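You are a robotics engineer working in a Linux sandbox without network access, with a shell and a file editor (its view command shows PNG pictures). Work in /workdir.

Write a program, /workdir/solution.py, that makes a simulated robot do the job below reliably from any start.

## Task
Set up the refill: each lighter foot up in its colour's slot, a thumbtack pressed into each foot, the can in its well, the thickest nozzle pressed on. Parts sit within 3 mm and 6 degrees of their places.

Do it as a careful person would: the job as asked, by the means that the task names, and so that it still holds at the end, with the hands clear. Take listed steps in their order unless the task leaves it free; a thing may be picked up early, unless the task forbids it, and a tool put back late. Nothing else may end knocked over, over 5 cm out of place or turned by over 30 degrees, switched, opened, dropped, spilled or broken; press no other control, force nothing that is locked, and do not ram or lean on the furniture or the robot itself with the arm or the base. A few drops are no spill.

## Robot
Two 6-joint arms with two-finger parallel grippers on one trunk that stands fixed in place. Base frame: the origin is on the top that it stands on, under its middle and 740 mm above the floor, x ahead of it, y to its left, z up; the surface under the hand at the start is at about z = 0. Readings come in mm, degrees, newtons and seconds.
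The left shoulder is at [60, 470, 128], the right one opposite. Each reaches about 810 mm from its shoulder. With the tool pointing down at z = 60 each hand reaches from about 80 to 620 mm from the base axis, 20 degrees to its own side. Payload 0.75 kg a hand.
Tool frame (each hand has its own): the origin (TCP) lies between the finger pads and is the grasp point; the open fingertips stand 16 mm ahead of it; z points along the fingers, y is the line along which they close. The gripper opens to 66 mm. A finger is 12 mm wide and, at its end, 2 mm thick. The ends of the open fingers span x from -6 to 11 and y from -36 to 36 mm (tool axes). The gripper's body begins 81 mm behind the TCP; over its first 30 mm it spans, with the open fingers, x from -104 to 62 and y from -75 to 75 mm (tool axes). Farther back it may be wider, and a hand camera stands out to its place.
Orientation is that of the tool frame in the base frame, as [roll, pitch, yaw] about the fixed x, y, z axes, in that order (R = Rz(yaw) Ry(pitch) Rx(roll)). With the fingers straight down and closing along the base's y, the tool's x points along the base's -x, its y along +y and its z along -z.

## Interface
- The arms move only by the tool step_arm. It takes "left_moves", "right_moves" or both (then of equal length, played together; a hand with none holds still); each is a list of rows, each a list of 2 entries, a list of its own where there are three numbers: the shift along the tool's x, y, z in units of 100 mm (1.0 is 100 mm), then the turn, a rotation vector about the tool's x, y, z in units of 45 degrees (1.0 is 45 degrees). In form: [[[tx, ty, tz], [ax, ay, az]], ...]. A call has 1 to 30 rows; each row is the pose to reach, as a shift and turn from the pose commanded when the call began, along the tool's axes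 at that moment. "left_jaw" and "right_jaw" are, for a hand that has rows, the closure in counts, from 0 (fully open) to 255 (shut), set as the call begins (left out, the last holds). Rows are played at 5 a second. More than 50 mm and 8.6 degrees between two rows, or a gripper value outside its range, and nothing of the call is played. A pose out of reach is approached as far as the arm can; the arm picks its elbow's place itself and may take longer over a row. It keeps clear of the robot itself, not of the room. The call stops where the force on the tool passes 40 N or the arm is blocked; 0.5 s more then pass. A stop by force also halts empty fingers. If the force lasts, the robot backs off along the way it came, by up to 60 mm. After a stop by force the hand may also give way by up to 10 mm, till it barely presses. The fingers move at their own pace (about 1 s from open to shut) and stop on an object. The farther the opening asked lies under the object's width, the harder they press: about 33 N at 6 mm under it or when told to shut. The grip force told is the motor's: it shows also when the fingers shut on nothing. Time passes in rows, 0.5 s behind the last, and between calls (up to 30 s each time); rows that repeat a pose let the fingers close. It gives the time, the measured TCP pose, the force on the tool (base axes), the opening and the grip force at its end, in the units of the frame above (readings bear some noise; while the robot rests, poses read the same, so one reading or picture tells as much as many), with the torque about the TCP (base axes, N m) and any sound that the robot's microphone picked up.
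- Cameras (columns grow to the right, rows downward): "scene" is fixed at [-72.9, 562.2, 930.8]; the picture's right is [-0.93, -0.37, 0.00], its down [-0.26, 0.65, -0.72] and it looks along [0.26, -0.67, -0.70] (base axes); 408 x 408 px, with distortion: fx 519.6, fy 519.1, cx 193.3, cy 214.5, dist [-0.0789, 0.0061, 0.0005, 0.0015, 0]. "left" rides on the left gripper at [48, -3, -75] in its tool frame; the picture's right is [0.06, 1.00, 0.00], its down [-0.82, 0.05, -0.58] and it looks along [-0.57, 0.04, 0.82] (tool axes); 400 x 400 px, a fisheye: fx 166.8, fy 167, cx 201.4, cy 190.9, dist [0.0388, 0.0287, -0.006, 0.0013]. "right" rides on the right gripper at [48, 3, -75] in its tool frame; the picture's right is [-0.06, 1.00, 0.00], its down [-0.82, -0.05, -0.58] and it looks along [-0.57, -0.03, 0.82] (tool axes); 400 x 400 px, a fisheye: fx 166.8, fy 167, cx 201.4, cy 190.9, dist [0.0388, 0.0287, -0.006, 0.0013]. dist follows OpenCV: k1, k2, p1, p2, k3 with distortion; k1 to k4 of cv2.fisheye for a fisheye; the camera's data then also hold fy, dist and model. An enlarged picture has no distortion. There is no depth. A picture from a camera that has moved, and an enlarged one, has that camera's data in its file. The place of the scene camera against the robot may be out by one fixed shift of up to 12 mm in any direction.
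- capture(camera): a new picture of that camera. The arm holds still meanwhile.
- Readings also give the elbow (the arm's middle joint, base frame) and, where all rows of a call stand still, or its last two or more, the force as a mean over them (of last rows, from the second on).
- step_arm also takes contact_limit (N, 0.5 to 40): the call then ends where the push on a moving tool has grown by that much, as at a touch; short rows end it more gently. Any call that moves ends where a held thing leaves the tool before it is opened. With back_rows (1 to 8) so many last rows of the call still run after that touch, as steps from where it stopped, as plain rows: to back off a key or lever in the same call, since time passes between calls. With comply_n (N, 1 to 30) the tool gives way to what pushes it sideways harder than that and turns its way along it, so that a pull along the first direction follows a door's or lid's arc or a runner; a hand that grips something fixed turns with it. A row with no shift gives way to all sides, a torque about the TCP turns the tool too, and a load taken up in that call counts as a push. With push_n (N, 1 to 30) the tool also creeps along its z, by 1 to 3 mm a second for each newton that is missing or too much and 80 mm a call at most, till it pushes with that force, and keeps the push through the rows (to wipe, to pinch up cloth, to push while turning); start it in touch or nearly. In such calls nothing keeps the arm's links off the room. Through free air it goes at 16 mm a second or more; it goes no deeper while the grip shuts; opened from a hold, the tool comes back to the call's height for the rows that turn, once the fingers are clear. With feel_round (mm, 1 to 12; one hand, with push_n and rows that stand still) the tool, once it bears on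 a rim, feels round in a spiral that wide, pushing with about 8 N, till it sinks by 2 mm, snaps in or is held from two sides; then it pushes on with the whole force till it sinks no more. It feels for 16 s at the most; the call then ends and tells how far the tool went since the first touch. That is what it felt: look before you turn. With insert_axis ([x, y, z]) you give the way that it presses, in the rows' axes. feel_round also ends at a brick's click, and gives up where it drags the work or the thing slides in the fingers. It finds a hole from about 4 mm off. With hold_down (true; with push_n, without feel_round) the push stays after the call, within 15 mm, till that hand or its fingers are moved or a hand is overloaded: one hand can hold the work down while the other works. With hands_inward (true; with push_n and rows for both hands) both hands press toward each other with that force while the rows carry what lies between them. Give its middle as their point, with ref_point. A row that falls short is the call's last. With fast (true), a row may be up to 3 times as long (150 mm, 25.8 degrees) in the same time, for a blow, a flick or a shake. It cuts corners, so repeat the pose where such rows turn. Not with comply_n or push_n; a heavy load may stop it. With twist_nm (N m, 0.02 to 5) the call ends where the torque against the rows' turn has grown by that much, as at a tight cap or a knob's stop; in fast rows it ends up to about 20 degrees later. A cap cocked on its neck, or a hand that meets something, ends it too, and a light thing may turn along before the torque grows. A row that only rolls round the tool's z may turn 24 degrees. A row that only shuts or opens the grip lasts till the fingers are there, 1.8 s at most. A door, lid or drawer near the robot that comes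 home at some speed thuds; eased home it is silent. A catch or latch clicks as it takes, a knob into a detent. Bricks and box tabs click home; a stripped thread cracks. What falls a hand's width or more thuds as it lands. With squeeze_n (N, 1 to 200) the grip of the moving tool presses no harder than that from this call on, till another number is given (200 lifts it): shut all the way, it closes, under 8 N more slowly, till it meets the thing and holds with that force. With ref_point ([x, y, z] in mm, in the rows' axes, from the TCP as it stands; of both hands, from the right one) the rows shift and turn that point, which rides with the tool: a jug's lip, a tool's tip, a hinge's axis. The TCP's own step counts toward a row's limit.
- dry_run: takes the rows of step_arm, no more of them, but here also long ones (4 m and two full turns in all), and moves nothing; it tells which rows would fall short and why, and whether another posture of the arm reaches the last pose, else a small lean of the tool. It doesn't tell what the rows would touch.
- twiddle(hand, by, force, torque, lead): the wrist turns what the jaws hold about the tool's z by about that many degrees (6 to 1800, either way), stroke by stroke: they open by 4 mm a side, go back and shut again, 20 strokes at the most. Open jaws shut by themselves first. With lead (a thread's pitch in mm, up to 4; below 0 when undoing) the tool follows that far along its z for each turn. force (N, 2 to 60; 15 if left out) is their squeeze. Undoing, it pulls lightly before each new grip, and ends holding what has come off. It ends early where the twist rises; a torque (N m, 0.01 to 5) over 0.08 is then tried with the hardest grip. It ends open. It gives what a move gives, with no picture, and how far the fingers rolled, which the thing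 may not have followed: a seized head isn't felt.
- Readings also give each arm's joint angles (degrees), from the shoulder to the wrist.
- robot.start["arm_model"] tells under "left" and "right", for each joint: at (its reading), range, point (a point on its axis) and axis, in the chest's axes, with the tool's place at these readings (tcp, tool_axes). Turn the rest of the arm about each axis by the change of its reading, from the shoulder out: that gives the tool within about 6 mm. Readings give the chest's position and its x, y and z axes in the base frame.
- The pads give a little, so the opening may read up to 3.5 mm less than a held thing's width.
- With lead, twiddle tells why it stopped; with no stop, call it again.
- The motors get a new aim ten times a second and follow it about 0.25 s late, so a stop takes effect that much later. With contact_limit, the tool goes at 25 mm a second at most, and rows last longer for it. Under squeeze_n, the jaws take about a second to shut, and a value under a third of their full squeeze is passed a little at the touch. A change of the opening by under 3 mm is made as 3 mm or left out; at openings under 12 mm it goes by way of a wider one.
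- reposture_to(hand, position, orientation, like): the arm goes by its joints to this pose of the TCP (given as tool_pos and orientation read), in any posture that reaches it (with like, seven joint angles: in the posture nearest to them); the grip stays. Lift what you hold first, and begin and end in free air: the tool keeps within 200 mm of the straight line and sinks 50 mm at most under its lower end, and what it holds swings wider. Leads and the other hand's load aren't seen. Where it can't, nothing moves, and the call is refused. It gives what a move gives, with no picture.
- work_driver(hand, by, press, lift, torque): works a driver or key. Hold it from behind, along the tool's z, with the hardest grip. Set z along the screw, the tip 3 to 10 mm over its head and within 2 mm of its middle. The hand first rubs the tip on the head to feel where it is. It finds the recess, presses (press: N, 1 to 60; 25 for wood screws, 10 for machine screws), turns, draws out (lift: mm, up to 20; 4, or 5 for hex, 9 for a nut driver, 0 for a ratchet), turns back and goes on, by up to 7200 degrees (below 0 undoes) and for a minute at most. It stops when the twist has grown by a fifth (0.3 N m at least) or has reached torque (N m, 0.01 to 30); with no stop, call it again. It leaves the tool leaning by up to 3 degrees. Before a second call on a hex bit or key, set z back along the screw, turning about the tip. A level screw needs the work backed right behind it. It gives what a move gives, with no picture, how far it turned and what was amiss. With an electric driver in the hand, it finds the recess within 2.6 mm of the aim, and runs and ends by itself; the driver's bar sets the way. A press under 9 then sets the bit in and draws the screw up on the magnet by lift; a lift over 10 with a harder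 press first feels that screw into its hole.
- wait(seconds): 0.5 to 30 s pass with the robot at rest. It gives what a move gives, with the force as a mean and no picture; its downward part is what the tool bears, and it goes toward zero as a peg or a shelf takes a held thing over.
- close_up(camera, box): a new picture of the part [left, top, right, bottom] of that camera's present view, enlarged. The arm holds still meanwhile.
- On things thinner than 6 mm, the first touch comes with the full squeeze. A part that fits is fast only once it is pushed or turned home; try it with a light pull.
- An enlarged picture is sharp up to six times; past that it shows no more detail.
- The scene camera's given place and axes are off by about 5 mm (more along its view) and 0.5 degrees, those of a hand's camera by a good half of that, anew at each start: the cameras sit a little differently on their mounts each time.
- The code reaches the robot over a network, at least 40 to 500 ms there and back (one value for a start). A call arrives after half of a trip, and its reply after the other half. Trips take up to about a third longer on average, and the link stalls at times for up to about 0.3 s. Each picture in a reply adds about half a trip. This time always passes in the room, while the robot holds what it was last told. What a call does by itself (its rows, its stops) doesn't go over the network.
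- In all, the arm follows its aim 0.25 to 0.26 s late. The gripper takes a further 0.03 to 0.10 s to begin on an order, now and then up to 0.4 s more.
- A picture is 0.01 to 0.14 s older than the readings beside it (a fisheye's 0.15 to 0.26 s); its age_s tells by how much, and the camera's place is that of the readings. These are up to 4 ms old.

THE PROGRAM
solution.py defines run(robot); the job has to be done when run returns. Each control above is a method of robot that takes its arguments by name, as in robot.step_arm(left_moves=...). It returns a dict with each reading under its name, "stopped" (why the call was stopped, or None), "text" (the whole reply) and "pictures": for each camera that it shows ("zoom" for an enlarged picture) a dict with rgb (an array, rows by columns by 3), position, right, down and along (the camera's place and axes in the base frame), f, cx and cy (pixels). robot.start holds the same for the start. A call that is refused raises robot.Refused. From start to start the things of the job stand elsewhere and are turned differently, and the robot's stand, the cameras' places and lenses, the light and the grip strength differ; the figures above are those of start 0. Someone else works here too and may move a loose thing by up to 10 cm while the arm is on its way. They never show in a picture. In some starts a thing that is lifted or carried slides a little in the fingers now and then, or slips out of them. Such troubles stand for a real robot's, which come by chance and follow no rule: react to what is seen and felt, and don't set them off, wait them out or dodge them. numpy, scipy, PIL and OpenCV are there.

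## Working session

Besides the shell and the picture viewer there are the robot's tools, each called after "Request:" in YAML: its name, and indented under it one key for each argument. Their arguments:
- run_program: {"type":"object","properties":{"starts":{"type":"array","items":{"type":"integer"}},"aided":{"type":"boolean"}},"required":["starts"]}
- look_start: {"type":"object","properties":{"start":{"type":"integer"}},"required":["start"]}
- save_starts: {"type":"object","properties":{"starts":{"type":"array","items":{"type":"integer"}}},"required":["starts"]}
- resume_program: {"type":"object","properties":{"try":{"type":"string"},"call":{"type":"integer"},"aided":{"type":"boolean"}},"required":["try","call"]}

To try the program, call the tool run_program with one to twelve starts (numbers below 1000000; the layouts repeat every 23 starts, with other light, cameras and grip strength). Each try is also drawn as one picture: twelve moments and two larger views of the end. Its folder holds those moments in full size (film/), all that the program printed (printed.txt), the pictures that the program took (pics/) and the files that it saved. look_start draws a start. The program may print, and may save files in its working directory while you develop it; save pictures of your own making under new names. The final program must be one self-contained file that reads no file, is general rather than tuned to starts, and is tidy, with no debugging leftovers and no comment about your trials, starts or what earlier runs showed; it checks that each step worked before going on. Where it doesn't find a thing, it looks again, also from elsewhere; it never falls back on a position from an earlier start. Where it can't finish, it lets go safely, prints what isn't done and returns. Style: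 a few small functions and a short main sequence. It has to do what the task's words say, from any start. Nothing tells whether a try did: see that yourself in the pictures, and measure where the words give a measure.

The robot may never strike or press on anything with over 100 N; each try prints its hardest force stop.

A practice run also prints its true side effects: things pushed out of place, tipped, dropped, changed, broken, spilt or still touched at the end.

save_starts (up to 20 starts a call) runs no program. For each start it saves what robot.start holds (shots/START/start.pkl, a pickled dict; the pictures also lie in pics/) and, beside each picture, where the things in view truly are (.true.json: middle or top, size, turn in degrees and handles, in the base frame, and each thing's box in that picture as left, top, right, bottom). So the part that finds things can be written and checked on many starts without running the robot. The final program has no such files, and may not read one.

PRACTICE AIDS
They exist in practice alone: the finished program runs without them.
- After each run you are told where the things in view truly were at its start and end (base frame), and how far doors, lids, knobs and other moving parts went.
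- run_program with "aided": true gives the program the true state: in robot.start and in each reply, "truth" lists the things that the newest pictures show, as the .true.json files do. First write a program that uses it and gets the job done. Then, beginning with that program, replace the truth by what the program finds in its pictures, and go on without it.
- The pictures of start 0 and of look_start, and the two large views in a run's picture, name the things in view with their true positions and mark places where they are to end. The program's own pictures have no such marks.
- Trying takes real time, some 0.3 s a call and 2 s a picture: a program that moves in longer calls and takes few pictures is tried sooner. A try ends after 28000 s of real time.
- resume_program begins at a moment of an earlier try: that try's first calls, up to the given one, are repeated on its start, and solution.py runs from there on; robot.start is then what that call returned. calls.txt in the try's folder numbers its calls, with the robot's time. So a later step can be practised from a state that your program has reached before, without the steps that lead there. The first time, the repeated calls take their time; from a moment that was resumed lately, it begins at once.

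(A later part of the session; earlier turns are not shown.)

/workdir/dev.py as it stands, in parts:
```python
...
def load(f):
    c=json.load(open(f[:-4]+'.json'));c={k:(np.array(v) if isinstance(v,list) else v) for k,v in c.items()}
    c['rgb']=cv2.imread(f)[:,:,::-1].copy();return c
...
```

View /workdir/start0/pics/000_scene.png

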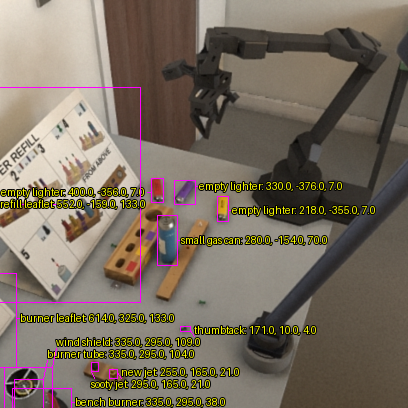

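```bash
cd /workdir && ls -t tmp | head -60; ls runs; ls pics | head; cat shots/0/pics/*scene.true.json | head -c 3000
```

```text
a.png
cal0.pkl
m_right.png
m_scene.png
002_start1
003_start0
004_start0
005_start15
006_start15
007_start15
007_start8
008_start8
009_start8
010_start15
010_start3
010_start8
{"time_s": 0.0, "things": [{"name": "empty lighter", "centre": [218.0, -355.0, 7.0], "size": [25.0, 14.0, 81.0], "yaw": 16.0, "tilt": 90, "foot_top_z": [-1.0, 15.0], "box": [217, 196, 228, 221]}, {"name": "empty lighter", "centre": [330.0, -376.0, 7.0], "size": [25.0, 14.0, 81.0], "yaw": -4.0, "tilt": 90, "foot_top_z": [-1.0, 15.0], "box": [174, 180, 195, 204]}, {"name": "empty lighter", "centre": [400.0, -356.0, 7.0], "size": [25.0, 14.0, 81.0], "yaw": 30.0, "tilt": 90, "foot_top_z": [-1.0, 15.0], "box": [151, 178, 163, 202]}, {"name": "small gas can", "centre": [280.0, -154.0, 70.0], "size": [39.0, 39.0, 140.0], "yaw": 87.0, "tilt": 0, "foot_top_z": [0.0, 140.0], "box": [157, 215, 177, 265]}, {"name": "thumbtack", "centre": [166.0, -63.0, 4.0], "size": [9.0, 9.0, 22.0], "yaw": -92.0, "tilt": 94, "foot_top_z": [-2.0, 11.0]}, {"name": "thumbtack", "centre": [171.0, 10.0, 4.0], "size": [9.0, 9.0, 22.0], "yaw": -29.0, "tilt": 94, "foot_top_z": [-2.0, 11.0], "box": [180, 326, 190, 331]}, {"name": "burner tube", "centre": [335.0, 295.0, 104.0], "size": [32.0, 32.0, 80.0], "yaw": -90.0, "tilt": 0, "foot_top_z": [64.0, 144.0], "box": [14, 379, 43, 414]}, {"name": "wind shield", "centre": [335.0, 295.0, 109.0], "size": [55.0, 55.0, 102.0], "yaw": -90.0, "tilt": 0, "foot_top_z": [58.0, 160.0], "box": [4, 367, 52, 425]}, {"name": "scrap tray", "centre": [265.0, 455.0, 9.0], "size": [85.0, 85.0, 18.0], "yaw": -90.0, "tilt": 0, "foot_top_z": [0.0, 18.0]}, {"name": "bench burner",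 "centre": [335.0, 295.0, 38.0], "size": [104.0, 104.0, 76.0], "yaw": -90.0, "tilt": 0, "foot_top_z": [0.0, 76.0], "box": [12, 388, 71, 431]}, {"name": "burner leaflet", "centre": [614.0, 325.0, 133.0], "size": [420.0, 193.0, 265.0], "yaw": -90.0, "tilt": 0, "foot_top_z": [0.0, 265.0], "box": [-24, 273, 16, 367]}, {"name": "refill leaflet", "centre": [552.0, -159.0, 133.0], "size": [420.0, 193.0, 265.0], "yaw": -90.0, "tilt": 0, "foot_top_z": [0.0, 265.0], "box": [-24, 87, 140, 302]}, {"name": "sooty jet", "centre": [295.0, 165.0, 21.0], "size": [12.0, 14.0, 30.0], "yaw": -90.0, "tilt": 0, "foot_top_z": [6.0, 36.0], "box": [91, 362, 98, 371]}, {"name": "new jet", "centre": [255.0, 165.0, 21.0], "size": [12.0, 14.0, 30.0], "yaw": -90.0, "tilt": 0, "foot_top_z": [6.0, 36.0], "box": [109, 369, 117, 378]}]}
```

```bash
cd /workdir && python3 - <<'E'
import json,glob
for s in range(20):
    seen={}
    for f in glob.glob(f'shots/{s}/pics/*.true.json')+glob.glob(f'shots/{s}/*.true.json'):
        d=json.load(open(f))
        L=d if isinstance(d,list) else d.get('things',d)
        for t in L:
            seen[(t['name'],tuple(t.get('centre',t.get('top',[]))))]=t
    print(s)
    for k,t in sorted(seen.items()):
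        if any(w in k[0] for w in('lighter','tack','nozzle','can','refill')): print('   ',k,t.get('yaw'),t.get('tilt'),t.get('size'))
E
```

```text
0
    ('empty lighter', (218.0, -355.0, 7.0)) 16.0 90 [25.0, 14.0, 81.0]
    ('empty lighter', (330.0, -376.0, 7.0)) -4.0 90 [25.0, 14.0, 81.0]
    ('empty lighter', (400.0, -356.0, 7.0)) 30.0 90 [25.0, 14.0, 81.0]
    ('refill leaflet', (552.0, -159.0, 133.0)) -90.0 0 [420.0, 193.0, 265.0]
    ('small gas can', (280.0, -154.0, 70.0)) 87.0 0 [39.0, 39.0, 140.0]
    ('thumbtack', (166.0, -63.0, 4.0)) -92.0 94 [9.0, 9.0, 22.0]
    ('thumbtack', (171.0, 10.0, 4.0)) -29.0 94 [9.0, 9.0, 22.0]
1
    ('empty lighter', (199.0, -361.0, 7.0)) -25.0 90 [25.0, 14.0, 81.0]
    ('empty lighter', (286.0, -357.0, 7.0)) -6.0 90 [25.0, 14.0, 81.0]
    ('empty lighter', (422.0, -429.0, 7.0)) -3.0 90 [25.0, 14.0, 81.0]
    ('middling adapter nozzle', (245.0, -190.0, 20.0)) -90.0 0 [8.0, 8.0, 13.0]
    ('refill leaflet', (613.0, -229.0, 133.0)) -87.0 0 [420.0, 193.0, 265.0]
    ('small gas can', (424.0, -152.0, 70.0)) -13.0 0 [39.0, 39.0, 140.0]
    ('thin adapter nozzle', (245.0, -270.0, 20.0)) -90.0 0 [8.0, 8.0, 13.0]
    ('thumbtack', (213.0, -46.0, 4.0)) -86.0 94 [9.0, 9.0, 22.0]
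    ('thumbtack', (266.0, -7.0, 4.0)) -141.0 94 [9.0, 9.0, 22.0]
2
    ('empty lighter', (216.0, -395.0, 7.0)) 11.0 90 [25.0, 14.0, 81.0]
    ('empty lighter', (305.0, -427.0, 7.0)) 20.0 90 [25.0, 14.0, 81.0]
    ('empty lighter', (419.0, -375.0, 7.0)) -32.0 90 [25.0, 14.0, 81.0]
    ('middling adapter nozzle', (245.0, -190.0, 20.0)) -90.0 0 [8.0, 8.0, 13.0]
    ('small gas can', (435.0, -221.0, 70.0)) 153.0 0 [39.0, 39.0, 140.0]
    ('thick adapter nozzle', (202.0, -160.0, 6.0)) 63.0 0 [8.0, 8.0, 13.0]
    ('thin adapter nozzle', (245.0, -270.0, 20.0)) -90.0 0 [8.0, 8.0, 13.0]
    ('thumbtack', (154.0, -120.0, 4.0)) -23.0 94 [9.0, 9.0, 22.0]
    ('thumbtack', (170.0, -65.0, 4.0)) -38.0 94 [9.0, 9.0, 22.0]
3
    ('empty lighter', (183.0, -277.0, 7.0)) 42.0 90 [25.0, 14.0, 81.0]
    ('empty lighter', (314.0, -400.0, 7.0)) -10.0 90 [25.0, 14.0, 81.0]
    ('empty lighter', (389.0, -363.0, 7.0)) -26.0 90 [25.0, 14.0, 81.0]
    ('refill leaflet', (601.0, -163.0, 133.0)) -96.0 0 [420.0, 193.0, 265.0]
    ('small gas can', (230.0, 38.0, 70.0)) 99.0 0 [39.0, 39.0, 140.0]
    ('thumbtack', (222.0, 138.0, 4.0)) 35.0 94 [9.0, 9.0, 22.0]
    ('thumbtack', (300.0, -29.0, 4.0)) 163.0 94 [9.0, 9.0, 22.0]
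    ('thumbtack', (442.0, -55.0, 4.0)) -22.0 94 [9.0, 9.0, 22.0]
4
    ('empty lighter', (193.0, -343.0, 7.0)) -25.0 90 [25.0, 14.0, 81.0]
    ('empty lighter', (269.0, -424.0, 7.0)) -1.0 90 [25.0, 14.0, 81.0]
    ('empty lighter', (357.0, -397.0, 7.0)) -2.0 90 [25.0, 14.0, 81.0]
    ('refill leaflet', (587.0, -188.0, 133.0)) -81.0 0 [420.0, 193.0, 265.0]
    ('small gas can', (279.0, -23.0, 70.0)) -4.0 0 [39.0, 39.0, 140.0]
    ('thumbtack', (169.0, -27.0, 4.0)) -147.0 94 [9.0, 9.0, 22.0]
    ('thumbtack', (291.0, -106.0, 4.0)) -103.0 94 [9.0, 9.0, 22.0]
    ('thumbtack', (312.0, 39.0, 4.0)) 29.0 94 [9.0, 9.0, 22.0]
5
    ('empty lighter', (171.0, -347.0, 7.0)) -2.0 90 [25.0, 14.0, 81.0]
    ('empty lighter', (305.0, -470.0, 7.0)) 23.0 90 [25.0, 14.0, 81.0]
    ('empty lighter', (381.0, -383.0, 7.0)) -25.0 90 [25.0, 14.0, 81.0]
    ('refill leaflet', (536.0, -328.0, 133.0)) -91.0 0 [420.0, 193.0, 265.0]
    ('small gas can', (290.0, -332.0, 70.0)) -120.0 0 [39.0, 39.0, 140.0]
    ('thumbtack', (194.0, -38.0, 4.0)) -58.0 94 [9.0, 9.0, 22.0]
6
    ('empty lighter', (215.0, -393.0, 7.0)) 9.0 90 [25.0, 14.0, 81.0]
    ('empty lighter', (346.0, -437.0, 7.0)) 24.0 90 [25.0, 14.0, 81.0]
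    ('empty lighter', (431.0, -322.0, 7.0)) -2.0 90 [25.0, 14.0, 81.0]
    ('middling adapter nozzle', (245.0, -190.0, 20.0)) -90.0 0 [8.0, 8.0, 13.0]
    ('refill leaflet', (594.0, -241.0, 133.0)) -90.0 0 [420.0, 193.0, 265.0]
    ('small gas can', (89.0, -34.0, 70.0)) -150.0 0 [39.0, 39.0, 140.0]
    ('thick adapter nozzle', (243.0, 29.0, 6.0)) -12.0 0 [8.0, 8.0, 13.0]
    ('thumbtack', (413.0, 14.0, 4.0)) -20.0 94 [9.0, 9.0, 22.0]
    ('thumbtack', (456.0, -115.0, 4.0)) 86.0 94 [9.0, 9.0, 22.0]
7
    ('empty lighter', (144.0, -311.0, 7.0)) 7.0 90 [25.0, 14.0, 81.0]
    ('empty lighter', (284.0, -353.0, 7.0)) -28.0 90 [25.0, 14.0, 81.0]
    ('empty lighter', (380.0, -365.0, 7.0)) -11.0 90 [25.0, 14.0, 81.0]
    ('small gas can', (411.0, -127.0, 70.0)) 45.0 0 [39.0, 39.0, 140.0]
    ('thick adapter nozzle', (177.0, -200.0, 6.0)) 50.0 0 [8.0, 8.0, 13.0]
    ('thumbtack', (151.0, -111.0, 4.0)) -80.0 94 [9.0, 9.0, 22.0]
    ('thumbtack', (205.0, -366.0, 4.0)) 37.0 94 [9.0, 9.0, 22.0]
8
    ('empty lighter', (168.0, -326.0, 7.0)) 16.0 90 [25.0, 14.0, 81.0]
    ('empty lighter', (256.0, -386.0, 7.0)) -24.0 90 [25.0, 14.0, 81.0]
    ('empty lighter', (370.0, -418.0, 7.0)) -21.0 90 [25.0, 14.0, 81.0]
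    ('refill leaflet', (581.0, -310.0, 133.0)) -92.0 0 [420.0, 193.0, 265.0]
    ('small gas can', (357.0, 91.0, 70.0)) -80.0 0 [39.0, 39.0, 140.0]
    ('thumbtack', (282.0, 1.0, 4.0)) 52.0 94 [9.0, 9.0, 22.0]
    ('thumbtack', (439.0, -174.0, 4.0)) -84.0 94 [9.0, 9.0, 22.0]
9
    ('empty lighter', (81.0, -272.0, 7.0)) 13.0 90 [25.0, 14.0, 81.0]
    ('empty lighter', (161.0, -356.0, 7.0)) 2.0 90 [25.0, 14.0, 81.0]
    ('empty lighter', (249.0, -388.0, 7.0)) -1.0 90 [25.0, 14.0, 81.0]
    ('refill leaflet', (539.0, -194.0, 133.0)) -89.0 0 [420.0, 193.0, 265.0]
    ('small gas can', (125.0, -93.0, 70.0)) -105.0 0 [39.0, 39.0, 140.0]
    ('thumbtack', (235.0, -210.0, 4.0)) 63.0 94 [9.0, 9.0, 22.0]
    ('thumbtack', (259.0, -9.0, 4.0)) -161.0 94 [9.0, 9.0, 22.0]
    ('thumbtack', (263.0, -92.0, 4.0)) 166.0 94 [9.0, 9.0, 22.0]
10
    ('empty lighter', (158.0, -277.0, 7.0)) 24.0 90 [25.0, 14.0, 81.0]
    ('empty lighter', (297.0, -405.0, 7.0)) 7.0 90 [25.0, 14.0, 81.0]
    ('empty lighter', (375.0, -430.0, 7.0)) 2.0 90 [25.0, 14.0, 81.0]
    ('small gas can', (279.0, 35.0, 70.0)) 125.0 0 [39.0, 39.0, 140.0]
11
    ('empty lighter', (125.0, -335.0, 7.0)) 9.0 90 [25.0, 14.0, 81.0]
    ('empty lighter', (280.0, -411.0, 7.0)) 25.0 90 [25.0, 14.0, 81.0]
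    ('empty lighter', (364.0, -424.0, 7.0)) 30.0 90 [25.0, 14.0, 81.0]
    ('small gas can', (422.0, -250.0, 70.0)) 87.0 0 [39.0, 39.0, 140.0]
    ('thick adapter nozzle', (187.0, -280.0, 3.0)) 56.0 101 [8.0, 8.0, 13.0]
    ('thumbtack', (106.0, -161.0, 4.0)) 167.0 94 [9.0, 9.0, 22.0]
    ('thumbtack', (243.0, 23.0, 4.0)) -107.0 94 [9.0, 9.0, 22.0]
    ('thumbtack', (397.0, 30.0, 4.0)) 157.0 94 [9.0, 9.0, 22.0]
12
    ('empty lighter', (148.0, -308.0, 7.0)) -32.0 90 [25.0, 14.0, 81.0]
    ('empty lighter', (328.0, -376.0, 7.0)) -8.0 90 [25.0, 14.0, 81.0]
    ('empty lighter', (412.0, -407.0, 7.0)) -21.0 90 [25.0, 14.0, 81.0]
    ('middling adapter nozzle', (245.0, -190.0, 20.0)) -90.0 0 [8.0, 8.0, 13.0]
    ('refill leaflet', (567.0, -207.0, 133.0)) -88.0 0 [420.0, 193.0, 265.0]
    ('small gas can', (310.0, 42.0, 70.0)) -66.0 0 [39.0, 39.0, 140.0]
    ('thick adapter nozzle', (186.0, -208.0, 6.0)) 15.0 0 [8.0, 8.0, 13.0]
    ('thumbtack', (127.0, -165.0, 4.0)) -104.0 94 [9.0, 9.0, 22.0]
    ('thumbtack', (149.0, -209.0, 4.0)) 153.0 94 [9.0, 9.0, 22.0]
    ('thumbtack', (224.0, 49.0, 4.0)) 73.0 94 [9.0, 9.0, 22.0]
13
    ('empty lighter', (170.0, -374.0, 7.0)) -5.0 90 [25.0, 14.0, 81.0]
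    ('empty lighter', (231.0, -419.0, 7.0)) 0.0 90 [25.0, 14.0, 81.0]
    ('empty lighter', (337.0, -413.0, 7.0)) -1.0 90 [25.0, 14.0, 81.0]
    ('refill leaflet', (478.0, -247.0, 133.0)) -92.0 0 [420.0, 193.0, 265.0]
    ('small gas can', (238.0, -58.0, 70.0)) -72.0 0 [39.0, 39.0, 140.0]
    ('thumbtack', (52.0, -298.0, 4.0)) -5.0 94 [9.0, 9.0, 22.0]
14
    ('empty lighter', (169.0, -321.0, 7.0)) 27.0 90 [25.0, 14.0, 81.0]
    ('empty lighter', (311.0, -354.0, 7.0)) 5.0 90 [25.0, 14.0, 81.0]
    ('empty lighter', (363.0, -421.0, 7.0)) 4.0 90 [25.0, 14.0, 81.0]
    ('refill leaflet', (531.0, -179.0, 133.0)) -87.0 0 [420.0, 193.0, 265.0]
    ('small gas can', (177.0, -142.0, 70.0)) -122.0 0 [39.0, 39.0, 140.0]
    ('thumbtack', (123.0, -15.0, 4.0)) -94.0 94 [9.0, 9.0, 22.0]
    ('thumbtack', (177.0, 24.0, 4.0)) -151.0 94 [9.0, 9.0, 22.0]
15
    ('empty lighter', (235.0, -390.0, 7.0)) 40.0 90 [25.0, 14.0, 81.0]
    ('empty lighter', (331.0, -402.0, 7.0)) -7.0 90 [25.0, 14.0, 81.0]
    ('empty lighter', (419.0, -368.0, 7.0)) 6.0 90 [25.0, 14.0, 81.0]
    ('small gas can', (307.0, 53.0, 70.0)) 158.0 0 [39.0, 39.0, 140.0]
    ('thumbtack', (209.0, 15.0, 4.0)) -129.0 94 [9.0, 9.0, 22.0]
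    ('thumbtack', (281.0, -282.0, 4.0)) 167.0 94 [9.0, 9.0, 22.0]
    ('thumbtack', (410.0, -290.0, 4.0)) -124.0 94 [9.0, 9.0, 22.0]
16
    ('empty lighter', (124.0, -293.0, 7.0)) 2.0 90 [25.0, 14.0, 81.0]
    ('empty lighter', (184.0, -333.0, 7.0)) 10.0 90 [25.0, 14.0, 81.0]
    ('empty lighter', (311.0, -345.0, 7.0)) 33.0 90 [25.0, 14.0, 81.0]
    ('refill leaflet', (588.0, -192.0, 133.0)) -92.0 0 [420.0, 193.0, 265.0]
    ('small gas can', (295.0, -203.0, 70.0)) -35.0 0 [39.0, 39.0, 140.0]
    ('thumbtack', (193.0, 59.0, 4.0)) 154.0 94 [9.0, 9.0, 22.0]
    ('thumbtack', (428.0, 22.0, 4.0)) 152.0 94 [9.0, 9.0, 22.0]
17
    ('empty lighter', (129.0, -325.0, 7.0)) 6.0 90 [25.0, 14.0, 81.0]
    ('empty lighter', (324.0, -453.0, 7.0)) 22.0 90 [25.0, 14.0, 81.0]
    ('empty lighter', (392.0, -423.0, 7.0)) -5.0 90 [25.0, 14.0, 81.0]
    ('refill leaflet', (556.0, -320.0, 133.0)) -81.0 0 [420.0, 193.0, 265.0]
    ('small gas can', (292.0, -125.0, 70.0)) -140.0 0 [39.0, 39.0, 140.0]
18
    ('empty lighter', (194.0, -371.0, 7.0)) 13.0 90 [25.0, 14.0, 81.0]
    ('empty lighter', (324.0, -368.0, 7.0)) 10.0 90 [25.0, 14.0, 81.0]
    ('empty lighter', (456.0, -391.0, 7.0)) 0.0 90 [25.0, 14.0, 81.0]
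    ('middling adapter nozzle', (245.0, -190.0, 20.0)) -90.0 0 [8.0, 8.0, 13.0]
    ('refill leaflet', (612.0, -224.0, 133.0)) -87.0 0 [420.0, 193.0, 265.0]
    ('small gas can', (177.0, -208.0, 70.0)) -145.0 0 [39.0, 39.0, 140.0]
    ('thin adapter nozzle', (245.0, -270.0, 20.0)) -90.0 0 [8.0, 8.0, 13.0]
    ('thumbtack', (136.0, -61.0, 4.0)) -156.0 94 [9.0, 9.0, 22.0]
19
    ('empty lighter', (132.0, -287.0, 7.0)) -15.0 90 [25.0, 14.0, 81.0]
    ('empty lighter', (308.0, -367.0, 7.0)) -8.0 90 [25.0, 14.0, 81.0]
    ('empty lighter', (444.0, -322.0, 7.0)) -17.0 90 [25.0, 14.0, 81.0]
    ('middling adapter nozzle', (245.0, -190.0, 20.0)) -90.0 0 [8.0, 8.0, 13.0]
    ('refill leaflet', (601.0, -275.0, 133.0)) -86.0 0 [420.0, 193.0, 265.0]
    ('small gas can', (116.0, -66.0, 70.0)) 162.0 0 [39.0, 39.0, 140.0]
    ('thin adapter nozzle', (245.0, -270.0, 20.0)) -90.0 0 [8.0, 8.0, 13.0]
    ('thumbtack', (358.0, -296.0, 9.0)) -68.0 88 [9.0, 9.0, 22.0]
    ('thumbtack', (407.0, 70.0, 4.0)) 36.0 94 [9.0, 9.0, 22.0]
    ('thumbtack', (452.0, -153.0, 4.0)) 22.0 94 [9.0, 9.0, 22.0]
```

```bash
cd /workdir && for d in runs/*; do echo $d $(ls $d/pics | wc -l) $(ls $d); done; ls runs/003_start0/pics runs/004_start0/pics runs/005_start15/pics runs/006_start15/pics| grep png | head -80; cat mont.py; ls start0 start0/pics; cat runs/010_start15/printed.txt | tail -30
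```

```text
runs/002_start1 6 pics
runs/003_start0 18 calls.txt film film.png pics printed.txt solution.py
runs/004_start0 24 calls.txt film film.png pics printed.txt solution.py
runs/005_start15 6 calls.txt film film.png pics printed.txt solution.py
runs/006_start15 32 calls.txt film film.png log.pkl pics printed.txt solution.py
runs/007_start15 76 calls.txt film film.png log.pkl pics printed.txt solution.py
runs/007_start8 76 calls.txt film film.png log.pkl pics printed.txt solution.py
runs/008_start8 6 calls.txt film film.png pics printed.txt solution.py
runs/009_start8 416 calls.txt film film.png log.pkl pics printed.txt solution.py
runs/010_start15 6 calls.txt film film.png pics printed.txt solution.py
runs/010_start3 6 calls.txt film film.png pics printed.txt solution.py
runs/010_start8 6 calls.txt film film.png pics printed.txt solution.py
000_left.png
000_right.png
000_scene.png
001_zoom.png
002_zoom.png
003_zoom.png
004_zoom.png
005_zoom.png
006_right.png
000_left.png
000_right.png
000_scene.png
003_right.png
004_zoom.png
005_zoom.png
006_zoom.png
007_zoom.png
009_zoom.png
010_zoom.png
011_zoom.png
012_zoom.png
000_left.png
000_right.png
000_scene.png
000_left.png
000_right.png
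000_scene.png
006_zoom.png
007_zoom.png
008_right.png
011_zoom.png
012_right.png
013_zoom.png
016_zoom.png
017_zoom.png
019_zoom.png
020_zoom.png
023_zoom.png
025_zoom.png
026_zoom.png
import sys,cv2,glob,numpy as np,os
# mont.py out cols size files...
out,cols,size=sys.argv[1],int(sys.argv[2]),int(sys.argv[3])
ims=[]
for f in sys.argv[4:]:
    im=cv2.imread(f);h,w=im.shape[:2];k=size/max(h,w)
    im=cv2.resize(im,(int(w*k),int(h*k)),interpolation=cv2.INTER_CUBIC if k>1 else cv2.INTER_AREA)
    c=np.zeros((size,size,3),np.uint8);c[:im.shape[0],:im.shape[1]]=im
    cv2.putText(c,os.path.basename(f)[:-4],(3,14),0,0.5,(0,255,255),1);ims.append(c)
while len(ims)%cols: ims.append(ims[0]*0)
cv2.imwrite(out,np.vstack([np.hstack(ims[i:i+cols]) for i in range(0,len(ims),cols)]))
start0:
pics

start0/pics:
000_left.json
000_left.png
000_right.json
000_right.png
000_scene.json
000_scene.png
 t 4.4 p [342.9, -125.6, 106.4] o [179.0, 45.5, 179.2] F [0.0, 1.6, 3.6] w 66.1 0.1 q [67.7, 11.6, 0.0, 111.4, -56.3, 52.0, 102.6]
 t 15.4 p [341.8, -126.0, 103.8] o [179.2, 45.5, 179.6] F [0.4, 0.2, 1.8] w 66.1 0.1 q [67.8, 11.8, 0.0, 111.7, -56.6, 51.9, 102.9]
[[-6.   -0.16 -2.02 -1.87  0.55  0.  ]
 [ 4.92 -0.39 -4.94 -0.6  -3.4  -0.  ]
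 [ 0.   -7.42 -5.33 -1.91  0.53  0.  ]
 [ 0.   -0.93 -0.93  0.32 -0.68  0.71]
 [ 0.    0.38  0.38  0.77 -0.22  0.01]
 [ 1.    0.    0.   -0.55 -0.7  -0.7 ]] [ 0.    1.05  0.74 -1.17 -0.98  1.9 ]
plain mean [ 341.07 -125.61  103.11] sd [0.79 1.1  0.42] later [-0.06 -0.01 -0.13] [0.09 0.23 0.22]
stroke15 fast mean [ 340.8  -124.34  107.21] sd [0.86 0.58 0.35] later [-0.05 -0.36 -0.78] [0.07 0.09 0.21]
stroke15 slow mean [ 340.97 -124.49  107.26] sd [0.69 0.5  0.37] later [-0.2  -0.25 -0.73] [0.17 0.21 0.15]
[ 4.92 -3.8  16.86  0.8  -0.26 -1.36]
jointstroke+ mean [ 341.72 -125.36  106.65] sd [0.53 0.6  0.77] later [-0.19 -0.16 -0.68] [0.11 0.14 0.21]
jointstroke slow mean [ 341.65 -125.35  107.13] sd [0.37 0.27 0.42] later [-0.26 -0.17 -0.86] [0.16 0.12 0.29]
jointstroke step mean [ 340.95 -125.17  107.52] sd [0.65 0.48 0.55] later [-0.18 -0.14 -0.78] [0.22 0.25 0.17]
dither1 mean [ 339.51 -125.52   99.5 ] sd [0.48 0.68 0.57] later [0.04 0.05 0.25] [0.08 0.15 0.17]
dither2 mean [ 339.57 -125.48  100.12] sd [0.26 0.84 0.52] later [0.08 0.08 0.22] [0.07 0.19 0.19]
dither3 mean [ 339.46 -125.67   99.29] sd [0.48 0.62 0.53] later [0.08 0.12 0.29] [0.09 0.21 0.17]
```

```bash
cd /workdir && python3 mont.py tmp/a.png 4 400 runs/003_start0/pics/00[1-5]_zoom.png runs/004_start0/pics/*zoom.png runs/003_start0/pics/006_right.png runs/004_start0/pics/003_right.png
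```

```text
(no output)
```

View /workdir/tmp/a.png

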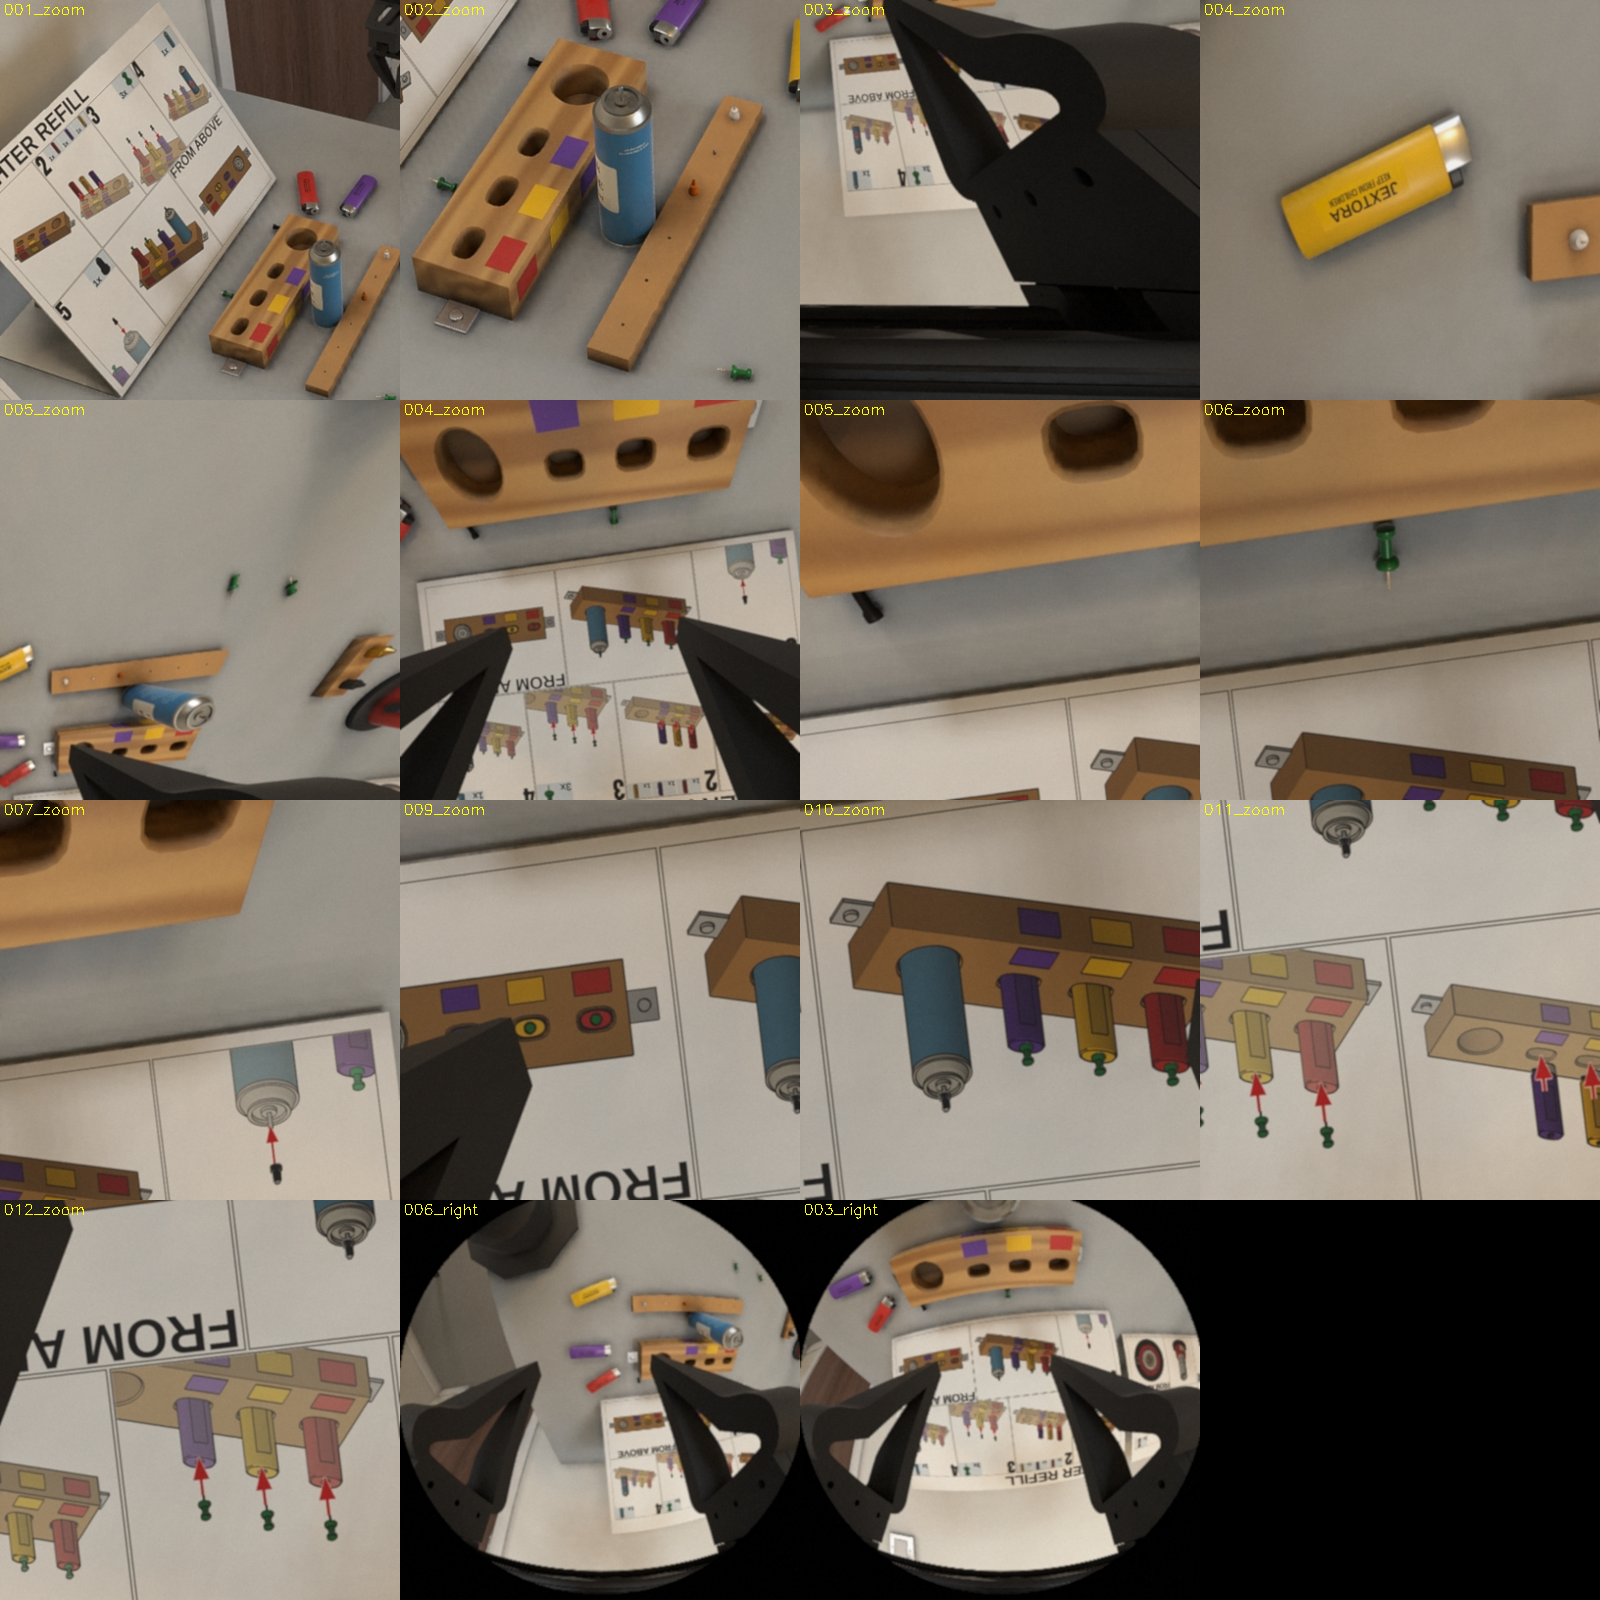

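```bash
cd /workdir && python3 - <<'E'
import pickle,numpy as np
np.set_printoptions(precision=3,suppress=True,linewidth=200)
D,g=pickle.load(open('tmp/cal0.pkl','rb'));print({k:round(float(v),2) for k,v in g.items()})
st=pickle.load(open('shots/0/start.pkl','rb'))
print(st.keys());print(st['arm_model'])
c=st['pictures']['right'];print({k:v for k,v in c.items() if k!='rgb'})
z=D[0][2][1];print({k:v for k,v in z.items() if k!='rgb'})
E
python3 mont.py tmp/a.png 4 400 runs/006_start15/pics/0[0-3]*_zoom.png; cat runs/006_start15/solution.py
```

```text
{'h': 35.0, 'px': 333.0, 'pw': 18.02, 'pl': 28.03, 'rx0': 319.13, 'rx1': 390.78, 'ry0': -289.66, 'ry1': -60.31, 'py': -85.0, 'sx0': 230.48, 'sx1': 259.98, 'sy0': -285.62, 'sy1': -47.62, 'sh': 13.05, 'ph': 0.3}
dict_keys(['stopped', 'text', 'time_s', 'left_tool_pos', 'left_orientation', 'left_contact_force', 'left_torque', 'left_width', 'left_gripper_force', 'left_joint angles', 'left_elbow', 'right_tool_pos', 'right_orientation', 'right_contact_force', 'right_torque', 'right_width', 'right_gripper_force', 'right_joint angles', 'right_elbow', 'chest position', 'chest axes', 'pictures', 'arm_model'])
{'left': {'at': [-0.13, -3.9, 0.0, 91.72, -0.04, 93.02, -0.18], 'range': [[-175.0, 175.0], [-104.0, 70.0], [0.0, 0.0], [2.0, 178.0], [-175.0, 175.0], [-105.0, 126.0], [-175.0, 175.0]], 'point': [[60.0, 470.0, -48.0], [60.0, 470.0, 0.0], [60.0, 470.0, 0.0], [99.0, 470.1, 303.4], [298.9, 470.5, 311.0], [398.8, 470.7, 314.8], [397.3, 470.8, 210.1]], 'axis': [[0.0, 0.0, -1.0], [-0.0022, 1.0, 0.0], [0.0, 0.0, 0.0], [-0.0022, 1.0, 0.0], [-0.9993, -0.0022, -0.0381], [-0.0022, 1.0, 0.0007], [0.0147, -0.0006, 0.9999]], 'slides': [False, False, False, False, False, False, False], 'tcp': [395.9, 470.9, 115.1], 'tool_axes': [[-0.9999, 0.0001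, 0.0139], [0.0001, 1.0, 0.0006], [-0.0139, 0.0006, -0.9999]]}, 'right': {'at': [28.34, -24.87, 0.0, 110.31, 0.0, 95.28, 28.28], 'range': [[-175.0, 175.0], [-104.0, 70.0], [0.0, 0.0], [2.0, 178.0], [-175.0, 175.0], [-105.0, 126.0], [-175.0, 175.0]], 'point': [[60.0, -470.0, -48.0], [60.0, -470.0, 0.0], [60.0, -470.0, 0.0], [-3.5, -504.2, 297.3], [172.0, -409.6, 313.2], [259.7, -362.3, 321.1], [258.5, -362.9, 216.4]], 'axis': [[0.0, 0.0, 1.0], [-0.4748, 0.8801, 0.0], [0.0, 0.0, 0.0], [-0.4748, 0.8801, 0.0], [0.8773, 0.4733, 0.0795], [-0.4748, 0.8801, 0.0001], [-0.0112, -0.006, -0.9999]], 'slides': [False, False, False, False, False, False, False], 'tcp': [257.6, -363.5, 121.4], 'tool_axes': [[-0.9999, -0.0003, 0.0104], [-0.0004, 1.0, -0.006], [-0.0104, -0.006, -0.9999]]}}
{'position': array([ 211.9, -359.5,  324.9]), 'right': array([ 0.059,  0.998, -0.007]), 'down': array([ 0.823, -0.045,  0.566]), 'along': array([ 0.565, -0.039, -0.824]), 'f': 166.8, 'cx': 201.4, 'cy': 190.9, 'fy': 167.0, 'dist': array([ 0.039,  0.029, -0.006,  0.001]), 'model': 'fisheye', 'age_s': 0.213}
{'position': array([ 355.3, -160.6,  294.8]), 'right': array([ 0.061,  0.998, -0.004]), 'down': array([ 0.819, -0.048,  0.572]), 'along': array([ 0.571, -0.038, -0.82 ]), 'f': 258.2, 'cx': 196.6, 'cy': 444.8, 'age_s': 0.201}
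import sys,os,time,pickle; sys.path.insert(0,'/workdir')
from dev import *
def run(robot):
    a=Arm(robot,'right')
    sc=robot.start['pictures']['scene']
    log=[]
    def shot(half,dz=0):
        z=zoom(robot,'scene',sc,a.p-a.R[:,2]*dz,half);log.append((a.p,a.R,z));a.show()
    a.go([270,-480,200],ori(0,0));a.go([270,-480,200],ori(0,0))
    # aim y axis at the camera
    d=a.p-sc['position'];yaw=np.degrees(np.arctan2(d[1],d[0]))-90
    a.go([270,-480,130],ori(yaw,0));a.go([270,-480,130],ori(yaw,0))
    shot(130,80);shot(40,10)
    robot.capture(camera='right')
    a.rel([0,0,0],jaw=255,hold=5)
    shot(40,10)
    robot.capture(camera='right')
    robot.close_up(camera='right',box=[160,130,240,210])
    a.go([270,-480,130],ori(yaw-90,0))
    shot(130,80);shot(40,10)
    a.rel([0,0,0],jaw=200,hold=5)
    shot(40,10)
    robot.close_up(camera='right',box=[160,130,240,210])
    a.rel([0,0,0],jaw=128,hold=5)
    shot(40,10)
    a.rel([0,0,0],jaw=0,hold=5)
    shot(130,80);shot(50,10)
    pickle.dump(log,open('log.pkl','wb'))
```

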